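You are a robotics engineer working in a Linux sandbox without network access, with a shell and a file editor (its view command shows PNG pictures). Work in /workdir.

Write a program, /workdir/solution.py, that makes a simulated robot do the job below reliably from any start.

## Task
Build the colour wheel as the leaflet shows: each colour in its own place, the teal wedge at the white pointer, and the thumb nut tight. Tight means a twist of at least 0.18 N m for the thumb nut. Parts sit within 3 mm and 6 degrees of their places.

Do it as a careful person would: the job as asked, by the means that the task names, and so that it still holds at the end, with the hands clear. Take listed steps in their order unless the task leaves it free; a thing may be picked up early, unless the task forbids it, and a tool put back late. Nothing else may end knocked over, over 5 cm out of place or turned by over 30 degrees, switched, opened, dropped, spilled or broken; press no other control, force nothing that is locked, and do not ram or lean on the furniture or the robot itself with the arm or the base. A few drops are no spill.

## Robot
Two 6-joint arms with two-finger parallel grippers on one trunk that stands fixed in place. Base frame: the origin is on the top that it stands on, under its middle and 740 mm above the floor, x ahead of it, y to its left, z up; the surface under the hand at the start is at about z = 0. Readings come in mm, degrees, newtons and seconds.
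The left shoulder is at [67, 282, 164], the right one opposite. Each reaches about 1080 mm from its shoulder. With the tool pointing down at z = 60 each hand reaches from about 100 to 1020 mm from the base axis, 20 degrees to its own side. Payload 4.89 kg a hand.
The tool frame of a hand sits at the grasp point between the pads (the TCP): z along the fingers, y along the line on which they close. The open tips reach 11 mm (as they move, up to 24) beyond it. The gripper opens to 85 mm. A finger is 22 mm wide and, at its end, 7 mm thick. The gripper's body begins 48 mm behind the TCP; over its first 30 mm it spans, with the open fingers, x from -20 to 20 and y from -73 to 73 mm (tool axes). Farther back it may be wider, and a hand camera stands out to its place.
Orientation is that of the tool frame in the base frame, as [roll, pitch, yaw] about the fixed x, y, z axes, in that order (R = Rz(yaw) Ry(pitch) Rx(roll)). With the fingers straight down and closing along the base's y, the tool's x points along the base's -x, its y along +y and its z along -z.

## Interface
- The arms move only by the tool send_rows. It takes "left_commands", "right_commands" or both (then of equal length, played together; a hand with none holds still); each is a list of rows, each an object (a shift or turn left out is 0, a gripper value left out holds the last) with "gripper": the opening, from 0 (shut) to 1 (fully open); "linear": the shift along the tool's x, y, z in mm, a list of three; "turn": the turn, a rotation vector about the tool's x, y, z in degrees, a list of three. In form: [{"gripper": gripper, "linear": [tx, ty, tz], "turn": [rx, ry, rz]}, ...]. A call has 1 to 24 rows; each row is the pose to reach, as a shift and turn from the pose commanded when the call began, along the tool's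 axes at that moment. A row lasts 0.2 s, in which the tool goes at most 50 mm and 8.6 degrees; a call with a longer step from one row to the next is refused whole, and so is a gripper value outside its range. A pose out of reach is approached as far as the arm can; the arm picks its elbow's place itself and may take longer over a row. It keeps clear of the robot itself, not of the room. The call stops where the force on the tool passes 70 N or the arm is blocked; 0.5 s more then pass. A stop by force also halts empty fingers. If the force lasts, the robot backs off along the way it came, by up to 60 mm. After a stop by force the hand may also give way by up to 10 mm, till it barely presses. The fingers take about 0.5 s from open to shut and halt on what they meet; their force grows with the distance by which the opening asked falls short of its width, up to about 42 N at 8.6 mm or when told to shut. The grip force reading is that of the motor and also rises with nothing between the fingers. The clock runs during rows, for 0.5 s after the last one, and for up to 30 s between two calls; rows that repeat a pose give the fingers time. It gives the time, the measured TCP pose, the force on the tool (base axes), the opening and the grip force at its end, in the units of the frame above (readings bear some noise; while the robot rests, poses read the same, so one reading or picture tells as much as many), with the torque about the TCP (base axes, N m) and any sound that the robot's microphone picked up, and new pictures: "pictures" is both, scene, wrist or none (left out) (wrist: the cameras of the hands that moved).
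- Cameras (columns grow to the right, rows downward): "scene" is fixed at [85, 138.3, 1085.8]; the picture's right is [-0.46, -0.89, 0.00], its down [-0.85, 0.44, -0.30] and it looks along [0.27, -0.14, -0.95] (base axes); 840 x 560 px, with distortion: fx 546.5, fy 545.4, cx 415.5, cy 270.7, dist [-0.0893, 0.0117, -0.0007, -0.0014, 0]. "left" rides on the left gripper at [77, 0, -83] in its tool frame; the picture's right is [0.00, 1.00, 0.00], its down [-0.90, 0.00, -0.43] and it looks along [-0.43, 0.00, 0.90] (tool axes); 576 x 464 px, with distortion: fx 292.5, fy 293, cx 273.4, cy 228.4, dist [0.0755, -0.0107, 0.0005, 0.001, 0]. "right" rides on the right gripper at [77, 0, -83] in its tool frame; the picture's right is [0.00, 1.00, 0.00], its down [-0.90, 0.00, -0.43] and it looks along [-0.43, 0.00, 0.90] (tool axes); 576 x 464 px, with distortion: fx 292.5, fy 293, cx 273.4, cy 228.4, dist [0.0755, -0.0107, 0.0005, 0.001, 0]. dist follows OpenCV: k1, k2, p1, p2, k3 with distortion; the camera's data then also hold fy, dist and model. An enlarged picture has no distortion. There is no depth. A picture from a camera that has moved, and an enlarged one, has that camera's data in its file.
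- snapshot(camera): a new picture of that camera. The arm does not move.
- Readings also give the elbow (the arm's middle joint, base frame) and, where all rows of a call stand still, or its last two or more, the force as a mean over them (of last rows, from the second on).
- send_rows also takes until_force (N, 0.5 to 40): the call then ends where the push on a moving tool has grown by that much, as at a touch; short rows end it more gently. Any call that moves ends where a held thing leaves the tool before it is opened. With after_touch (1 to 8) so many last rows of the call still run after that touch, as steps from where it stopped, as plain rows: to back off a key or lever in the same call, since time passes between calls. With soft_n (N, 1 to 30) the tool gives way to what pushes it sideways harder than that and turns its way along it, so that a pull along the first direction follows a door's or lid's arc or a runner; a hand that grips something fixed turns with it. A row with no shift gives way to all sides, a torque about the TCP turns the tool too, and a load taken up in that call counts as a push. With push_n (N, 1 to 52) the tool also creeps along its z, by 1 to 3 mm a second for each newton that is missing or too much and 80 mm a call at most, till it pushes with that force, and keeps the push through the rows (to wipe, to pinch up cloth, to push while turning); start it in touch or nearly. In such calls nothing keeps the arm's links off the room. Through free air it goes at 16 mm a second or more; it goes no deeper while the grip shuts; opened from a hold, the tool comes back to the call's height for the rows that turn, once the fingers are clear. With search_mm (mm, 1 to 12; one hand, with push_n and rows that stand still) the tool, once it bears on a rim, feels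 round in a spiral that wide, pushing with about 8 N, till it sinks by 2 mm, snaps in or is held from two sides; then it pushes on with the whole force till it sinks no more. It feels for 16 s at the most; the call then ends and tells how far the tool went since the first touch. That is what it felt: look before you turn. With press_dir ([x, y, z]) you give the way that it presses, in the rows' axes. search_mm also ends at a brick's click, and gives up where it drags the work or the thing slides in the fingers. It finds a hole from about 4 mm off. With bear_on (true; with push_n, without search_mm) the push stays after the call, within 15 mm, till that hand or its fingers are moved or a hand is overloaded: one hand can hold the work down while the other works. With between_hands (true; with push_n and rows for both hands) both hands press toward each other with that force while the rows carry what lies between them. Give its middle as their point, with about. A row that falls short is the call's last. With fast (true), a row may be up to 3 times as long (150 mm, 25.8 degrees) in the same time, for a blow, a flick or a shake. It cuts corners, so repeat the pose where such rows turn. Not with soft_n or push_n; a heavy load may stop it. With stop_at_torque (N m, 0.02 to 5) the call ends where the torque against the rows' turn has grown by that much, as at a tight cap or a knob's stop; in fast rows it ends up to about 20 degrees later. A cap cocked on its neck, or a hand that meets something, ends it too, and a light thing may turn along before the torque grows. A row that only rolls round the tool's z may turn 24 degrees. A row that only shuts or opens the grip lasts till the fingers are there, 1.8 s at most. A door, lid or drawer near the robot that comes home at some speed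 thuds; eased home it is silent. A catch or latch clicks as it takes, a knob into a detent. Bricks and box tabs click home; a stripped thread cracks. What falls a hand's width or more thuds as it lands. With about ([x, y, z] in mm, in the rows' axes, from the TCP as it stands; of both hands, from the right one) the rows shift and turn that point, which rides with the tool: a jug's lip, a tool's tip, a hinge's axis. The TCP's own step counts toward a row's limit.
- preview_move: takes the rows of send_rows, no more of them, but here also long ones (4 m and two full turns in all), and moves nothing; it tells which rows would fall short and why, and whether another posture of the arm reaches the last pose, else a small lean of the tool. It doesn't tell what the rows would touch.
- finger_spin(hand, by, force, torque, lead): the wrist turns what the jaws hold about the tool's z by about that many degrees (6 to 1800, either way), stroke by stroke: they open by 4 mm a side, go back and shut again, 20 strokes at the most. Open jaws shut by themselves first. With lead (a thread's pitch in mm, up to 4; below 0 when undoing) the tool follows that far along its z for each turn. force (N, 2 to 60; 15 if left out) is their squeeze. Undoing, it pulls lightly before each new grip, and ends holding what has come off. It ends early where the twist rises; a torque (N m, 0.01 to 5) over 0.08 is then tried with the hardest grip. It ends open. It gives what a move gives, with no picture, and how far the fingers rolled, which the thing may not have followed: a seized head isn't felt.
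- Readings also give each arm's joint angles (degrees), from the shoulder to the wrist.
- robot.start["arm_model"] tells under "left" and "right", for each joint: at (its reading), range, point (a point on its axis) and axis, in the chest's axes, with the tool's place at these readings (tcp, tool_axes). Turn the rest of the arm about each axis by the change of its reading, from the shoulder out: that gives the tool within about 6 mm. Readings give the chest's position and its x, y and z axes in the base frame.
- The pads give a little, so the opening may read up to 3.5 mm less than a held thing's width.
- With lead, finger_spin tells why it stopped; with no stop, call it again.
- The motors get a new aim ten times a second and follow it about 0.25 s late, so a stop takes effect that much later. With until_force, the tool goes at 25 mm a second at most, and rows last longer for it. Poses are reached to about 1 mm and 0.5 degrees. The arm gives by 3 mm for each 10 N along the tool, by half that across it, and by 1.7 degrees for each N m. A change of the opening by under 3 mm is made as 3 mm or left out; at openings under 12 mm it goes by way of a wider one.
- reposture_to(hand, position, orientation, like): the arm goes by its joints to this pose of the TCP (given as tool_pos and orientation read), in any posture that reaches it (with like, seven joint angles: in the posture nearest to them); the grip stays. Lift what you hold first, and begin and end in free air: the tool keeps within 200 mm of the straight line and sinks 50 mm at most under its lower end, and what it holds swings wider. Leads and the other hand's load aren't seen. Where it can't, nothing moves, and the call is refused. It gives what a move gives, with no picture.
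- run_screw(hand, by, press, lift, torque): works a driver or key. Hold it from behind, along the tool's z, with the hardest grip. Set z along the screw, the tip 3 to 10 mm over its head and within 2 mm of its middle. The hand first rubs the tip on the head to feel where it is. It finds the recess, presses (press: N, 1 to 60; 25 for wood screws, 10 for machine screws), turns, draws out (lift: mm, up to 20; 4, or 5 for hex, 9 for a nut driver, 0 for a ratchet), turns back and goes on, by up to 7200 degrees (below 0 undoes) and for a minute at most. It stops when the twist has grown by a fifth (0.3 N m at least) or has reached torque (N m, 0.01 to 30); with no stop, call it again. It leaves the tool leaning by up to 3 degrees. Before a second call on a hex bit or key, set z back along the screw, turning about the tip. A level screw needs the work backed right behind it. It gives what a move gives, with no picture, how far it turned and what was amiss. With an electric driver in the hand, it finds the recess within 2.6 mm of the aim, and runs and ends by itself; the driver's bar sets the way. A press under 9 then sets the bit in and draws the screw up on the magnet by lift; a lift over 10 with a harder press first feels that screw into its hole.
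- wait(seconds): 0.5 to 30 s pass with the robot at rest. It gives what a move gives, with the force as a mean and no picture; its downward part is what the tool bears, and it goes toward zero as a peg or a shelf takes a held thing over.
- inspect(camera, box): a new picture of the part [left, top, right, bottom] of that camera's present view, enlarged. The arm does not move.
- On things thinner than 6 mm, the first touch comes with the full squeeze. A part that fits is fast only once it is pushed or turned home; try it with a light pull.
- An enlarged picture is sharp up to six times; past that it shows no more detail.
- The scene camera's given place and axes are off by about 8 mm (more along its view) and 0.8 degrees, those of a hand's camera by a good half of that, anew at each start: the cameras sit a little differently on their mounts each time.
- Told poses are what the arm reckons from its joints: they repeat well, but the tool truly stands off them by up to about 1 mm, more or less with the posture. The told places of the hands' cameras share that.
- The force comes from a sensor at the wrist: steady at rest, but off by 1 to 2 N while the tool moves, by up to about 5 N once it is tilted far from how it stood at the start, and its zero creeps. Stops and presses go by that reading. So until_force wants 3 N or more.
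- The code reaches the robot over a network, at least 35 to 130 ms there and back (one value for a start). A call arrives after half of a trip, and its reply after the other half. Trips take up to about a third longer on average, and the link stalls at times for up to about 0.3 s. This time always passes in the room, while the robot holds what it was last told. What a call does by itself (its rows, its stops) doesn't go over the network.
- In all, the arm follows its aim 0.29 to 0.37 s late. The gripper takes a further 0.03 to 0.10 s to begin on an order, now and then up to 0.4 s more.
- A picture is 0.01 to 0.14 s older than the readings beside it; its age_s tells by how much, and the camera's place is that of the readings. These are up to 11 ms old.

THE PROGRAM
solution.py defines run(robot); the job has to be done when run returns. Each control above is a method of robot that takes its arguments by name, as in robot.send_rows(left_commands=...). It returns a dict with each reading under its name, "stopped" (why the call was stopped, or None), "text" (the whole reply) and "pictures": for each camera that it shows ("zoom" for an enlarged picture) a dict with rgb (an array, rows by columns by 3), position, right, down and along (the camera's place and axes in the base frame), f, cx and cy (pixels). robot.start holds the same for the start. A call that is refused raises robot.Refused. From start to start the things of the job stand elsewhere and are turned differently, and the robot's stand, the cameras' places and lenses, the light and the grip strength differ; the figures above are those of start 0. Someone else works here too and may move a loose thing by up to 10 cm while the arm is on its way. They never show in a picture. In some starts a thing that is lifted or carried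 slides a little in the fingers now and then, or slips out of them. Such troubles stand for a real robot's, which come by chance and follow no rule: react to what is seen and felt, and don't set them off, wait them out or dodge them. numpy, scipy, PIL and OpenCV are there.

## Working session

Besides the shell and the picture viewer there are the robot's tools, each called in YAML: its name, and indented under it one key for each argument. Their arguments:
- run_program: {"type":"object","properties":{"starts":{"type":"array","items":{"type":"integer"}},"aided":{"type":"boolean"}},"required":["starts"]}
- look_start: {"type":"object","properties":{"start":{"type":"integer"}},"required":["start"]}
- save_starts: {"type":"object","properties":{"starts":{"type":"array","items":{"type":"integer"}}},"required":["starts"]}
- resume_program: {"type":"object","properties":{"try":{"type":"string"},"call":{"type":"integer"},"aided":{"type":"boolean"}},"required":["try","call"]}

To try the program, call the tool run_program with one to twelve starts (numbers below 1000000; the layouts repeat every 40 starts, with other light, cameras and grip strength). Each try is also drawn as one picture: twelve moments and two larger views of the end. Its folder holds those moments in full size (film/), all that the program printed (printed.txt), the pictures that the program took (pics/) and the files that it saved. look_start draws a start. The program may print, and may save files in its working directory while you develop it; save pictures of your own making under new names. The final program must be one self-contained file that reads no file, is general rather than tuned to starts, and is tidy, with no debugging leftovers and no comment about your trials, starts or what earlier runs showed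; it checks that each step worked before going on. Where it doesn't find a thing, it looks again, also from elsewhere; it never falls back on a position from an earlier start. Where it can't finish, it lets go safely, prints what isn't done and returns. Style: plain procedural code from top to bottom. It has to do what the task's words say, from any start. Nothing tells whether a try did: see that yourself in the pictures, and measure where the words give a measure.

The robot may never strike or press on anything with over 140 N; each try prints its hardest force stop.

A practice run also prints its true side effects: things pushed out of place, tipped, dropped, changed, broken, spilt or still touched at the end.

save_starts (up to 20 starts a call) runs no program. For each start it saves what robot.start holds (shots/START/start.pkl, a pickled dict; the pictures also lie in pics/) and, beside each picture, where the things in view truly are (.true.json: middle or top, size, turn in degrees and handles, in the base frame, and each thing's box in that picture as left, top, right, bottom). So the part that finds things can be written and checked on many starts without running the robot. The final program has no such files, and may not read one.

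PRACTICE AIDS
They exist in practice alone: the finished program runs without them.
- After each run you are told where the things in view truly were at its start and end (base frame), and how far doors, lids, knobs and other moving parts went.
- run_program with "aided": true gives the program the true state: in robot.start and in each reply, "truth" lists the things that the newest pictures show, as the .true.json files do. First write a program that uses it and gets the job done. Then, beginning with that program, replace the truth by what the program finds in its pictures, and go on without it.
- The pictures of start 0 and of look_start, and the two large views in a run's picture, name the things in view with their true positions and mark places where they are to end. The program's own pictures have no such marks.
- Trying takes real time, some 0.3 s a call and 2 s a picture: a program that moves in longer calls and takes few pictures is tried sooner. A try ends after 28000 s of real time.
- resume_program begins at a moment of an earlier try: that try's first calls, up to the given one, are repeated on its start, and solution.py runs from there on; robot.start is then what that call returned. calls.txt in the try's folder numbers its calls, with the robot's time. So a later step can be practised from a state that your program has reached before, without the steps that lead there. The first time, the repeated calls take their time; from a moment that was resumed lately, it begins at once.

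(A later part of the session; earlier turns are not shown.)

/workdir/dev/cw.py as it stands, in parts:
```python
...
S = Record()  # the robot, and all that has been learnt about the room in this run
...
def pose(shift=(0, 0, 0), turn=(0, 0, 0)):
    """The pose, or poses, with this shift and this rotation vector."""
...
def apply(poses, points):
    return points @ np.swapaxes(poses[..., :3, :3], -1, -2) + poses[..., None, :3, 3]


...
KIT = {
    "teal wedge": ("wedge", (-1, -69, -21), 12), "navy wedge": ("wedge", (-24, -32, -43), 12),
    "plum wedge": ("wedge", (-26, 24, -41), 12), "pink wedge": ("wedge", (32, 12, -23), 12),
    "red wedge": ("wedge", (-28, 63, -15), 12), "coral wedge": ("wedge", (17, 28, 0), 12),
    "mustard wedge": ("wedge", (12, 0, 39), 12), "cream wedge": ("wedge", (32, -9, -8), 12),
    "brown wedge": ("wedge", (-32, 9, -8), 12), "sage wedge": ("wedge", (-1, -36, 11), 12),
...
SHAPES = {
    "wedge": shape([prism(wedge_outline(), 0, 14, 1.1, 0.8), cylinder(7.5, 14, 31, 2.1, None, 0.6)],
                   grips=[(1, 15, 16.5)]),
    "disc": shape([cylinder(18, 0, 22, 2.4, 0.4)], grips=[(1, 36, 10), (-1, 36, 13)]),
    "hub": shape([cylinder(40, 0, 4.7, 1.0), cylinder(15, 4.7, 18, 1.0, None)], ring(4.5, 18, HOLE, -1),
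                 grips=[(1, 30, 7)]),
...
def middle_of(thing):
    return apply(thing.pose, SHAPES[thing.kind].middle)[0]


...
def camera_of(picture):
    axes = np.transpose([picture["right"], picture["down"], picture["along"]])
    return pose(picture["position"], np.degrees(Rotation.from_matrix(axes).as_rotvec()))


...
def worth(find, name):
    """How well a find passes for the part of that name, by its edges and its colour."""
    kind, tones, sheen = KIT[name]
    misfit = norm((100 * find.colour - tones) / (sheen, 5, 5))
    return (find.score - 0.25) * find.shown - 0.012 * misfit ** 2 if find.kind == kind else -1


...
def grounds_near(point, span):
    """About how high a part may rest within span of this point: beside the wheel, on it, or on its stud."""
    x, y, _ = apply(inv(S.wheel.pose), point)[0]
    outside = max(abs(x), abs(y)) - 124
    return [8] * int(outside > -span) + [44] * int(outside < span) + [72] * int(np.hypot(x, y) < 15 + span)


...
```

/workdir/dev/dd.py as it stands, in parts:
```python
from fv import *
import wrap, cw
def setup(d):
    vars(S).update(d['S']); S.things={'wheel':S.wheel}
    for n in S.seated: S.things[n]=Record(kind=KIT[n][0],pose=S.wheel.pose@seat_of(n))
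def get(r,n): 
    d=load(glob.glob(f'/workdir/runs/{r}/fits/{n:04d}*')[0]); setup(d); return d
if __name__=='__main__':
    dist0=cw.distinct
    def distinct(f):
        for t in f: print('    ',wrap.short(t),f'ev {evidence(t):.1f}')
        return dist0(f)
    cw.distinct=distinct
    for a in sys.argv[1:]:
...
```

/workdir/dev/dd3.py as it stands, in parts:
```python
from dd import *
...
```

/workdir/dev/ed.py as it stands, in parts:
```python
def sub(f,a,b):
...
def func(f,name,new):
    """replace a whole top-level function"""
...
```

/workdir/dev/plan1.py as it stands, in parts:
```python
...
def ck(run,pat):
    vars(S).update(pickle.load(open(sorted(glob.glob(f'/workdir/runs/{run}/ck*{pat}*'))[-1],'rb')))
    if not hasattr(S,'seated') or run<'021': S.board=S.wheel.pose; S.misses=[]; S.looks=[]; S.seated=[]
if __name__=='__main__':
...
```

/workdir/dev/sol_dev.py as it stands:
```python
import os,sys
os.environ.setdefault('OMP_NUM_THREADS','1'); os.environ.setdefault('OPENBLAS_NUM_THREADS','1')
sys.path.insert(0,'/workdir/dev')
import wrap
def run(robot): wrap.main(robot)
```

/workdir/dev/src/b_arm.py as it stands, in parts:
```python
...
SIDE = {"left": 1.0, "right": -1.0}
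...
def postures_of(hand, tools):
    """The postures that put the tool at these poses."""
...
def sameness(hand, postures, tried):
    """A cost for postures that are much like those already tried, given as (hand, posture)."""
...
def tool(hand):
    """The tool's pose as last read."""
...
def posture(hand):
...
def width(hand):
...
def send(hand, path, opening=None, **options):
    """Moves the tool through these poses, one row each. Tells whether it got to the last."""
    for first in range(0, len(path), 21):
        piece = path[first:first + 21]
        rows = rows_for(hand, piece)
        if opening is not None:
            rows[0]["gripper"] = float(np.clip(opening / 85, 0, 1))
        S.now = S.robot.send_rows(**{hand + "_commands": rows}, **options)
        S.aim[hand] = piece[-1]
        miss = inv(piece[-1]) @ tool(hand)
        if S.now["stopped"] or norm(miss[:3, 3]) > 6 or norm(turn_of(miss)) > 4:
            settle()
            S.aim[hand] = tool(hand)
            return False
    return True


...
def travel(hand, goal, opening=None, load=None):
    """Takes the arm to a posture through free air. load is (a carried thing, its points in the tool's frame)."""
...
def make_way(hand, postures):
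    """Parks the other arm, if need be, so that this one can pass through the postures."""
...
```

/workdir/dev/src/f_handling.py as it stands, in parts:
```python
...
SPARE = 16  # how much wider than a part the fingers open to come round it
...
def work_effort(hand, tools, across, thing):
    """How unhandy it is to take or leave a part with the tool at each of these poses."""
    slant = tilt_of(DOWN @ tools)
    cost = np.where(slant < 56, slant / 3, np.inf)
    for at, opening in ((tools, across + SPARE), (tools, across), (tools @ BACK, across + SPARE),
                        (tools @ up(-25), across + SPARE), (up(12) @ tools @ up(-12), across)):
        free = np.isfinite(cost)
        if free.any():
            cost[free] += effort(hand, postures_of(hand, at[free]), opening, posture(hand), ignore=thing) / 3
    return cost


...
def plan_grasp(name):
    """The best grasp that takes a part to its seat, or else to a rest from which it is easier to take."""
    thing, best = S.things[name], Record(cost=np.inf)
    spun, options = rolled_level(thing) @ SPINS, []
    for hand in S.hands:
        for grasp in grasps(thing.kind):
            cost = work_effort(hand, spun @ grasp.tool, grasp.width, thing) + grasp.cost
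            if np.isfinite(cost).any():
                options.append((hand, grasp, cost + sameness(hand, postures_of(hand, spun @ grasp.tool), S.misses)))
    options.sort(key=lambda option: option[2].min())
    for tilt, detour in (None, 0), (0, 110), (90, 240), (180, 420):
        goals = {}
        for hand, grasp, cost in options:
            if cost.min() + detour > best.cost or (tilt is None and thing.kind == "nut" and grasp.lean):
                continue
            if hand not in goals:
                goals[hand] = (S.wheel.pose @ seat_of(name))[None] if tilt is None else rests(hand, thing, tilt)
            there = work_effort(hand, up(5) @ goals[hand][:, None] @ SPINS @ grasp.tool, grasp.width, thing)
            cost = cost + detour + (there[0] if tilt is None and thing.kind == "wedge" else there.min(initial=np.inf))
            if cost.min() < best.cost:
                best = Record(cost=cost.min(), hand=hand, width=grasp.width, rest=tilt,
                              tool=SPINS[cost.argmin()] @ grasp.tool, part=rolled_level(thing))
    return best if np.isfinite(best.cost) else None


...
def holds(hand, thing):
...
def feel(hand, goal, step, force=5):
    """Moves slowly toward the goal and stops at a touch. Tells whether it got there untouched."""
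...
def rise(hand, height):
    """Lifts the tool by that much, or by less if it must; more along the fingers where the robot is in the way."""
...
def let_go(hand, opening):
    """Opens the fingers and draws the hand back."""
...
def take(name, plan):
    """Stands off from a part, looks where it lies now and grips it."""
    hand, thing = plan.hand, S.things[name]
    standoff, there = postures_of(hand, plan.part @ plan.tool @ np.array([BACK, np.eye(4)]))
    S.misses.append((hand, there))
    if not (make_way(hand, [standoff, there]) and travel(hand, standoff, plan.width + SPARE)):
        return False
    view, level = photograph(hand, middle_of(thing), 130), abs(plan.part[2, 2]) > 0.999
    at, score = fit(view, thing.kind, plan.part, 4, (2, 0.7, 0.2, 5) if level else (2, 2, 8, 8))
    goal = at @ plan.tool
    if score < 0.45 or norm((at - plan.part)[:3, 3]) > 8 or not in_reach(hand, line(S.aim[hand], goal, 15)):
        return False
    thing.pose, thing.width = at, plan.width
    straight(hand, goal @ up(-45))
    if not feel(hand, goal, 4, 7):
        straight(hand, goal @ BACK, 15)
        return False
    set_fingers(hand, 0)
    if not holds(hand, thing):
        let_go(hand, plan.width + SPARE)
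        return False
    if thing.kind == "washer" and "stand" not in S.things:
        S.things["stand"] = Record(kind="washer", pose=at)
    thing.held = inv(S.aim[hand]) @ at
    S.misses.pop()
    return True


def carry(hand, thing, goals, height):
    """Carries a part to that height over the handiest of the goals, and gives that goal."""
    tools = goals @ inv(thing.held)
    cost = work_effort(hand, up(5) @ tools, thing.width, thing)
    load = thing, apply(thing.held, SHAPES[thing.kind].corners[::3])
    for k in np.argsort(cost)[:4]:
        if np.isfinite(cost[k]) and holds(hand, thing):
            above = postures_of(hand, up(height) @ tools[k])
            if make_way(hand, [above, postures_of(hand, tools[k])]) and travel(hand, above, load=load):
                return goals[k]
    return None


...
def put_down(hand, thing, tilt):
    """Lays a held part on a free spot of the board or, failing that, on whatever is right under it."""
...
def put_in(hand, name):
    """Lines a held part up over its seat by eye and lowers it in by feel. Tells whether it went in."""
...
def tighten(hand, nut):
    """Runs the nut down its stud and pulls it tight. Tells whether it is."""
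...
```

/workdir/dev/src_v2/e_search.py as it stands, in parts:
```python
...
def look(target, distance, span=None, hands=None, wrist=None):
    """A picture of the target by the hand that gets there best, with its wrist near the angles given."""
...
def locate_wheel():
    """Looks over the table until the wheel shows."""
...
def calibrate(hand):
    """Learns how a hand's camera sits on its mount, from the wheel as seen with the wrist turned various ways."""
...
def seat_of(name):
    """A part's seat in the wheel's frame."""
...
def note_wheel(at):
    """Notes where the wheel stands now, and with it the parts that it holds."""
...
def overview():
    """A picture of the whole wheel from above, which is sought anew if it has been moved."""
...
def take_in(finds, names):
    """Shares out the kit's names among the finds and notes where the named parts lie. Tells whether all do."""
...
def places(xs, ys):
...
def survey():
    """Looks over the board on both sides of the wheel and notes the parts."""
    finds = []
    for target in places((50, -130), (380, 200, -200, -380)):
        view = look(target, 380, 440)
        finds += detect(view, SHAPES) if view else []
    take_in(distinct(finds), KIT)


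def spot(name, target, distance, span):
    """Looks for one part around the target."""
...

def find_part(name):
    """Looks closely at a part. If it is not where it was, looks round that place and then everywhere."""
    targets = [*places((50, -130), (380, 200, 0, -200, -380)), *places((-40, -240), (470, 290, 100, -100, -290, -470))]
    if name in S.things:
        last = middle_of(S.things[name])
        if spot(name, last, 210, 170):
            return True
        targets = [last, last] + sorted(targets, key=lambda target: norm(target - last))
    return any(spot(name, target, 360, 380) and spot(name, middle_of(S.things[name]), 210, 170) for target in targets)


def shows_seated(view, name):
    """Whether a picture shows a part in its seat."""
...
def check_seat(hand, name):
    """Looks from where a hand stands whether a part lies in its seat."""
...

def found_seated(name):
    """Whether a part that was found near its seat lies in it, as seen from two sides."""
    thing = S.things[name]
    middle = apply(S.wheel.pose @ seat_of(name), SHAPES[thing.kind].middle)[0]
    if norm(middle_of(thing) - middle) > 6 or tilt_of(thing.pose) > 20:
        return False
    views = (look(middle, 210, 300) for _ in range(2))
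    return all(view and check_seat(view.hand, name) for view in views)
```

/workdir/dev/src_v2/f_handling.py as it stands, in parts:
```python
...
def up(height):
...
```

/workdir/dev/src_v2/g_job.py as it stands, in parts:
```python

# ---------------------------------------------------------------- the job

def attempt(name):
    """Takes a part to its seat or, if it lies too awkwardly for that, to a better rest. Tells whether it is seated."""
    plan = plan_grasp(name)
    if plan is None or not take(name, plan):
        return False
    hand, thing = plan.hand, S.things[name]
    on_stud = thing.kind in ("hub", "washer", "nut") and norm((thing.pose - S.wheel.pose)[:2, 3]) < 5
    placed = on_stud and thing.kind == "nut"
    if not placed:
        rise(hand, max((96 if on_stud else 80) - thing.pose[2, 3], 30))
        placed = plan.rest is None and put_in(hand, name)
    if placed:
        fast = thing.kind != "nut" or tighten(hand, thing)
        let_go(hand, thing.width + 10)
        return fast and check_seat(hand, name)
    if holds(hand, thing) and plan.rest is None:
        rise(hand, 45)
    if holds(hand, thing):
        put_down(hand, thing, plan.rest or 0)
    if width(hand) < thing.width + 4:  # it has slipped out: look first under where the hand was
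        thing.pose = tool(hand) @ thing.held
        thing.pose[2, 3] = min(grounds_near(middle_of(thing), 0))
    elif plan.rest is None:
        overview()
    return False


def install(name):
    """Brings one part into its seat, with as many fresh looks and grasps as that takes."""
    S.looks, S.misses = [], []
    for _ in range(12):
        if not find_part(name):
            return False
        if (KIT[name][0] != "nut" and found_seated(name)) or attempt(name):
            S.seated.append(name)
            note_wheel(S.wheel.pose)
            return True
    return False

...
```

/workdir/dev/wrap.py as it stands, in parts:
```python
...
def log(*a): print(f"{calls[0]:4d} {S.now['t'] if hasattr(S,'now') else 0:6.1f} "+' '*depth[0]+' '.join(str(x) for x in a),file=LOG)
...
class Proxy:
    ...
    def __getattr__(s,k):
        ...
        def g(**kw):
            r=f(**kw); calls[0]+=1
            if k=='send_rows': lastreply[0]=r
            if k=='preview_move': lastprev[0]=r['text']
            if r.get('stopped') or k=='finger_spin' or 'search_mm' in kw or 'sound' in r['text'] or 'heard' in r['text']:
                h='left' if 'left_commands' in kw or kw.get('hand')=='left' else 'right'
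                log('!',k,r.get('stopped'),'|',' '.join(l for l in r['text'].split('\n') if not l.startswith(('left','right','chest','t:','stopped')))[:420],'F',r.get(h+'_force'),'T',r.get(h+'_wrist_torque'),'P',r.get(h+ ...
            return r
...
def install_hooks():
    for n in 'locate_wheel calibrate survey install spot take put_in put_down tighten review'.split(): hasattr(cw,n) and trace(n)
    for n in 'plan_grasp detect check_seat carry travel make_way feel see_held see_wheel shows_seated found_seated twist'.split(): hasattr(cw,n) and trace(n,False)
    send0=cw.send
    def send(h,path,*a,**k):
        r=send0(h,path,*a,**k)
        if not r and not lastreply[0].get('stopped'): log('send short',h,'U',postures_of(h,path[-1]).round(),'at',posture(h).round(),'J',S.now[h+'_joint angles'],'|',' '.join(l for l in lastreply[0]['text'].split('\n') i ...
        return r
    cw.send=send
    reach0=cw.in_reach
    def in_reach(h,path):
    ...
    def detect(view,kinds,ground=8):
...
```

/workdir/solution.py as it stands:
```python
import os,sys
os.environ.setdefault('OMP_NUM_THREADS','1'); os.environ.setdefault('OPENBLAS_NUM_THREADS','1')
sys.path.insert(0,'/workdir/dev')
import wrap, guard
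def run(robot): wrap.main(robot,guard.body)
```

```bash
cd /workdir/dev; export OMP_NUM_THREADS=1 OPENBLAS_NUM_THREADS=1; python3 - <<'E'
from ed import *
func('e_search.py','take_in','''def take_in(finds, names, least):
    """Shares out the kit's names among the finds and notes where the named parts lie. Tells whether all do."""
    table = np.zeros((len(KIT), len(finds)))
    for row, name in enumerate(KIT):
        for column, find in enumerate(finds):
            stayed = name in S.things and norm(middle_of(find) - middle_of(S.things[name])) < 18
            table[row, column] = max(worth(find, name) + 0.1 * stayed, 0)
    named = {list(KIT)[row]: finds[column] for row, column in zip(*linear_sum_assignment(-table))}
    found = {name: named[name] for name in names if name in named and worth(named[name], name) > least}
    S.things.update(found)
    return len(found) == len(names)
''')
sub('e_search.py','take_in(distinct(finds), KIT)','take_in(distinct(finds), KIT, 0.12)')
func('e_search.py','spot','''def spot(name, target, distance, span, least):
    """Looks for one part around the target; on the wheel too, if it may have been dropped there."""
    view = look(target, distance, span)
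    if view is None:
        return False
    grounds = grounds_near(target, span / 2) if name in S.taken else [8]
    return take_in(distinct([find for ground in grounds for find in detect(view, [KIT[name][0]], ground)]), [name], least)
''')
func('e_search.py','find_part','''def find_part(name):
    """Looks closely at a part. If it is not where it was, looks round that place and then everywhere, twice."""
    targets = [*places((50, -130), (380, 200, 0, -200, -380)), *places((-40, -240), (470, 290, 100, -100, -290, -470))]
    if name in S.things:
        last = middle_of(S.things[name])
        if spot(name, last, 210, 170, 0.15):
            return True
        targets = [last, last] + sorted(targets, key=lambda target: norm(target - last))
    return any(spot(name, target, 360, 380, least) and spot(name, middle_of(S.things[name]), 210, 170, least)
               for least in (0.25, 0.1) for target in targets)
''')
func('e_search.py','found_seated','''def in_seat(name):
    """Whether a part lies in its seat, as two out of three close looks from different sides tell."""
    middle, votes = apply(S.wheel.pose @ seat_of(name), SHAPES[KIT[name][0]].middle)[0], []
    while votes.count(True) < 2 and votes.count(False) < 2:
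        view = look(middle, 210, 300)
        votes.append(bool(view and check_seat(view.hand, name)))
    return votes[-1]
''')
sub('f_handling.py','''    cost = np.where(slant < 56, slant / 3, np.inf)
''','''    cost = np.where(slant < 56, slant / 3, np.inf) + sameness(hand, postures_of(hand, tools), S.misses)
''')
sub('f_handling.py','options.append((hand, grasp, cost + sameness(hand, postures_of(hand, spun @ grasp.tool), S.misses)))','options.append((hand, grasp, cost))')
sub('f_handling.py','''            above = postures_of(hand, up(height) @ tools[k])
            if make_way(hand, [above, postures_of(hand, tools[k])]) and travel(hand, above, load=load):
                return goals[k]
''','''            above, there = postures_of(hand, up([height, 0]) @ tools[k])
            if make_way(hand, [above, there]) and travel(hand, above, load=load):
                return goals[k]
            S.misses.append((hand, there))
''')
sub('f_handling.py','''    S.misses.pop()
''','''    S.misses.pop()
    S.taken.add(name)
''')
sub('b_arm.py','''        S.now = S.robot.send_rows(**{hand + "_commands": rows}, **options)
        S.aim[hand] = piece[-1]
''','''        try:
            S.now = S.robot.send_rows(**{hand + "_commands": rows}, **options)
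        except S.robot.Refused:
            return False
        S.aim[hand] = piece[-1]
''')
open('src/g_job.py','w').write('''

# ---------------------------------------------------------------- the job

def attempt(name):
    """Takes a part to its seat or, if it lies too awkwardly for that, to a better rest. Tells whether it is seated."""
    plan = plan_grasp(name)
    if plan is None or not take(name, plan):
        return False
    hand, thing = plan.hand, S.things[name]
    on_stud = thing.kind in ("hub", "washer", "nut") and norm((thing.pose - S.wheel.pose)[:2, 3]) < 5
    placed = on_stud and thing.kind == "nut"
    if not placed:
        rise(hand, max((96 if on_stud else 80) - thing.pose[2, 3], 30))
        placed = plan.rest is None and put_in(hand, name)
    if placed:
        fast = thing.kind != "nut" or tighten(hand, thing)
        let_go(hand, thing.width + 10)
        return fast and (check_seat(hand, name) or in_seat(name))
    if holds(hand, thing) and plan.rest is None:
        S.misses.append((hand, posture(hand)))
        rise(hand, 45)
    if holds(hand, thing):
        put_down(hand, thing, plan.rest or 0)
    if width(hand) > thing.width + 4:
        if plan.rest is None:
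            overview()
        return False
    thing.pose = tool(hand) @ thing.held  # it has slipped out: look first under where the hand was
    thing.pose[2, 3] = min(grounds_near(middle_of(thing), 0))
    over_seat = norm((thing.pose - S.wheel.pose @ seat_of(name))[:2, 3]) < 15
    return over_seat and thing.kind != "nut" and in_seat(name)


def install(name):
    """Brings one part into its seat, with as many fresh looks and grasps as that takes."""
    S.looks, S.misses = [], []
    for tries in range(1, 15):
        if not find_part(name):
            return
        if attempt(name):
            S.seated.append(name)
            note_wheel(S.wheel.pose)
            return
        if tries % 5 == 0:  # the find may be a mistaken one
            del S.things[name]


def review(names):
    """Looks over the whole wheel, and strikes out those of the parts that are not in their seats."""
    view = overview()
    for name in names:
        if name in S.seated and not ((view and shows_seated(view, name)) or in_seat(name)):
            S.seated.remove(name)


def install_all(names):
    """Seats these parts; one that fails gets another go when the others are out of the way."""
    for _ in range(3):
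        for name in names:
            if name not in S.seated:
                install(name)
        review(names)
        if all(name in S.seated for name in names):
            return True
    return False


def build():
    if not locate_wheel():
        return
    for hand in SIDE:
        calibrate(hand)
    if not S.hands:
        return
    survey()
    wedges, discs, stack = list(KIT)[:10], list(KIT)[10:14], list(KIT)[14:]
    for names in wedges, discs, *([name] for name in stack), discs:
        if not install_all(names):
            return


def begin(robot):
    S.robot, S.now = robot, robot.start
    S.aim = {hand: tool(hand) for hand in SIDE}
    S.mount = {hand: inv(tool(hand)) @ camera_of(robot.start["pictures"][hand]) for hand in SIDE}
    S.skew = {hand: np.eye(4) for hand in SIDE}
    S.board_tones = {hand: np.zeros(3) for hand in SIDE}
    S.wheel, S.board, S.pointer, S.things, S.taken = Record(kind="wheel"), None, 0.0, {}, set()
    S.hands, S.seated, S.looks, S.misses = [], [], [], []


def run(robot):
    begin(robot)
    try:
        build()
    except robot.Refused as refusal:
        print("The robot refused a step:", refusal)
        for hand in SIDE:
            if width(hand) < 40:  # it may hold a part: set that down on whatever is under it
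                feel(hand, up(30 - tool(hand)[2, 3]) @ S.aim[hand], 4)
                let_go(hand, width(hand) + SPARE)
    missing = [name for name in KIT if name not in S.seated]
    print("Not done: " + ", ".join(missing) if missing else "The wheel is built and the thumb nut is tight.")
''')
s=open('wrap.py').read()
s=s.replace("tighten review'","tighten review in_seat'").replace("shows_seated found_seated twist","shows_seated twist rise")
s=s.replace("""            r=f(**kw); calls[0]+=1
""","""            try: r=f(**kw)
            except s.Refused as x: log('REFUSED',k,x); calls[0]+=1; raise
            calls[0]+=1
""")
open('wrap.py','w').write(s)
E
python3 build.py; sed -i "s/S.things={'wheel':S.wheel}$/S.things={'wheel':S.wheel}; S.taken=set(KIT)/" dd.py; sed -i "s/    if not hasattr(S,'seated')/    S.taken=getattr(S,'taken',set())\n    if not hasattr(S,'seated')/" plan1.py; python3 plan1.py | cut -c1-150; (python3 dd2.py '021_*' 0 2 & python3 dd2.py '021_*' 1 2; wait); python3 dd3.py | grep -v "disc.* 5[23][0-9]\.\|disc.5[23][0-9]\.\|lost 7 s/01.*nut\|lost 0 s/01" | cut -c1-130
```

```text
012_start7 grey disc disc[179.9 429.6  15.9]t90 s0.75 c -> plan(right cost 387 rest 90 w36 lean 70 U[  66.  822.   32.   -3.   65. -120.]) 0.5
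012_start7 grey disc disc[ 385.5 -211.3   30. ]t90 s0.7 -> plan(right cost 71 rest None w36 lean 38 U[-25. 215.  39.  29.  45.  52.]) 0.5
012_start7 grey disc disc[179.9 429.6  15.9]t90 s0.75 c -> plan(right cost 384 rest 90 w36 lean 110 U[  66.  822.   32.   -3.   65. -120.]) 0.3
012_start7 grey disc disc[ 385.5 -211.3   30. ]t90 s0.7 -> plan(right cost 71 rest None w36 lean 38 U[ 19. 399.  39.  51.  99.  -7.]) 0.4
012_start20 white disc disc[179.8 408.5  16.9]t90 s0.82 c -> plan(right cost 382 rest 90 w36 lean 70 U[  65.  800.   33.   -5.   66. -116.]) 0.3
012_start20 white disc disc[ 385.  -209.1   30. ]t90 s0.8 -> plan(right cost 86 rest None w36 lean 38 U[-25. 216.  39.  28.  44.  53.]) 0.6
012_start20 white disc disc[179.8 408.5  16.9]t90 s0.82 c -> plan(right cost 379 rest 90 w36 lean 110 U[  65.  800.   33.   -5.   66. -116.]) 0.3
012_start20 white disc disc[ 385.  -209.1   30. ]t90 s0.8 -> plan(left cost 71 rest None w36 lean 38 U[-35. 637.  39.  28.  44. -53.]) 0.4
012_start2 thumb nut nut[ 150.5 -340.2   13.6]t180 s0.8 -> plan(right cost 336 rest 90 w18 lean 130 U[ 19. 122.  37.  47. 110. -18.]) 0.6
012_start2 thumb nut nut[ 434.2 -210.8   26.7]t90 s0.80 -> plan(right cost 176 rest 0 w30 lean 38 U[ 27. 451.  36.  47. 115. -22.]) 0.5
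012_start2 thumb nut nut[ 434.2 -210.8   25.4]t0 s0.80  -> plan(right cost 9 rest None w30 lean 0 U[ 11. 407.  50.  -0.  90. -64.]) 0.4
014_start13 thumb nut nut[ 89.9 -48.4  13.6]t180 s0.78 c -> plan(left cost 312 rest 90 w18 lean 130 U[-53. 403.  37.  43.  62. -27.]) 0.7
014_start13 thumb nut nut[336.5 689.3  26.7]t90 s0.78 c[ -> plan(left cost 176 rest 0 w30 lean 38 U[ 86. 311.  36.  47.  64. -23.]) 0.4
014_start13 thumb nut nut[336.5 689.3  25.4]t0 s0.78 c[- -> plan(left cost 9 rest None w30 lean 0 U[ 65. 362.  50.  -0.  90. -55.]) 0.3
012_start7 thumb nut nut[ 181.1 -395.3   13.4]t0 s0.81  -> plan(right cost 183 rest 0 w30 lean 25 U[-22. 108.  41.  20. 105. 146.]) 0.4
012_start7 thumb nut nut[ 435.6 -311.3   25.4]t0 s0.81  -> plan(right cost 23 rest None w30 lean 0 U[ -4. 367.  50.  -0.  90.  -4.]) 0.4
012_start20 thumb nut nut[ 228.1 -437.8   13.4]t0 s0.80  -> plan(left cost 106 rest None w30 lean 0 U[-70. 864.  38.  -0.  90.  50.]) 0.2
012_start34 thumb nut nut[ 234.4 -477.1   13.4]t0 s0.68  -> plan(right cost 146 rest 0 w30 lean 12 U[-49. 160.  40.   8.  99. 132.]) 0.4
012_start34 thumb nut nut[ 384.8 -361.4   25.4]t0 s0.68  -> plan(right cost 18 rest None w30 lean 0 U[-14. 302.  50.  -0.  90.   1.]) 0.4
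430 cpu 0.8503657287697677
Counter({('lost', 'disc'): 54, ('lost', 'nut'): 24, ('new', 'disc'): 18, ('new', 'nut'): 16, ('lost', 'wedge'): 3, ('new', 'wedge'
lost 2 s/0150_spot disc[256.9 -55.7  45.7]t0 s0.56 c[-61. -13. -19.] 0.31
lost 38 0004_survey disc[181.3 411.5  18. ]t90 s0.67 c[ -9. -18. -22.] 0.42
lost 38 s/0155_spot disc[451.7 135.7  48.1]t0 s0.59 c[ 48. -14. -17.] 0.33
new 0 0006_survey nut[ 249.6 -368.6   25.4]t0 s0.84 c[-56.  18.  34.] 0.51
new 2 s/0145_spot disc[257.9 -58.7  56. ]t32 s0.67 c[-69. -13. -20.] 0.42
new 2 s/0150_spot disc[264.5 -59.3  58.1]t61 s0.62 c[-61. -13. -19.] 0.37
new 2 s/0171_spot nut[ 146.9 -343.6   13.5]t180 s0.78 c[-52.   7.  24.] 0.52
new 2 s/0174_spot nut[ 147.  -343.9   13.4]t180 s0.82 c[-49.   7.  26.] 0.56
new 7 0006_survey nut[ 180.6 -398.6   13.5]t0 s0.89 c[-45.   6.  25.] 0.54
new 7 0008_survey nut[ 179.6 -398.3   13.4]t0 s0.90 c[-32.   6.  26.] 0.65
new 11 s/0152_spot nut[ 153.2 -368.5   13.5]t180 s0.83 c[-60.   8.  26.] 0.57
new 11 s/0154_spot nut[ 153.9 -368.9   13.5]t180 s0.85 c[-66.   7.  24.] 0.58
new 11 s/0163_spot nut[ 153.2 -369.7   13.5]t180 s0.85 c[-59.   8.  26.] 0.59
new 11 s/0165_spot nut[ 153.8 -370.    13.5]t180 s0.80 c[-70.   8.  25.] 0.53
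new 11 s/0171_spot nut[ 153.5 -370.2   13.5]t180 s0.81 c[-53.   7.  26.] 0.56
new 38 s/0123_spot disc[181.8 411.   18. ]t90 s0.51 c[-28. -17. -20.] 0.23
new 38 s/0155_spot disc[451.5 140.6  56.6]t119 s0.67 c[ 48. -14. -17.] 0.42
```

```bash
cd /workdir; cp dev/sol_dev.py solution.py
```

```text
(no output)
```

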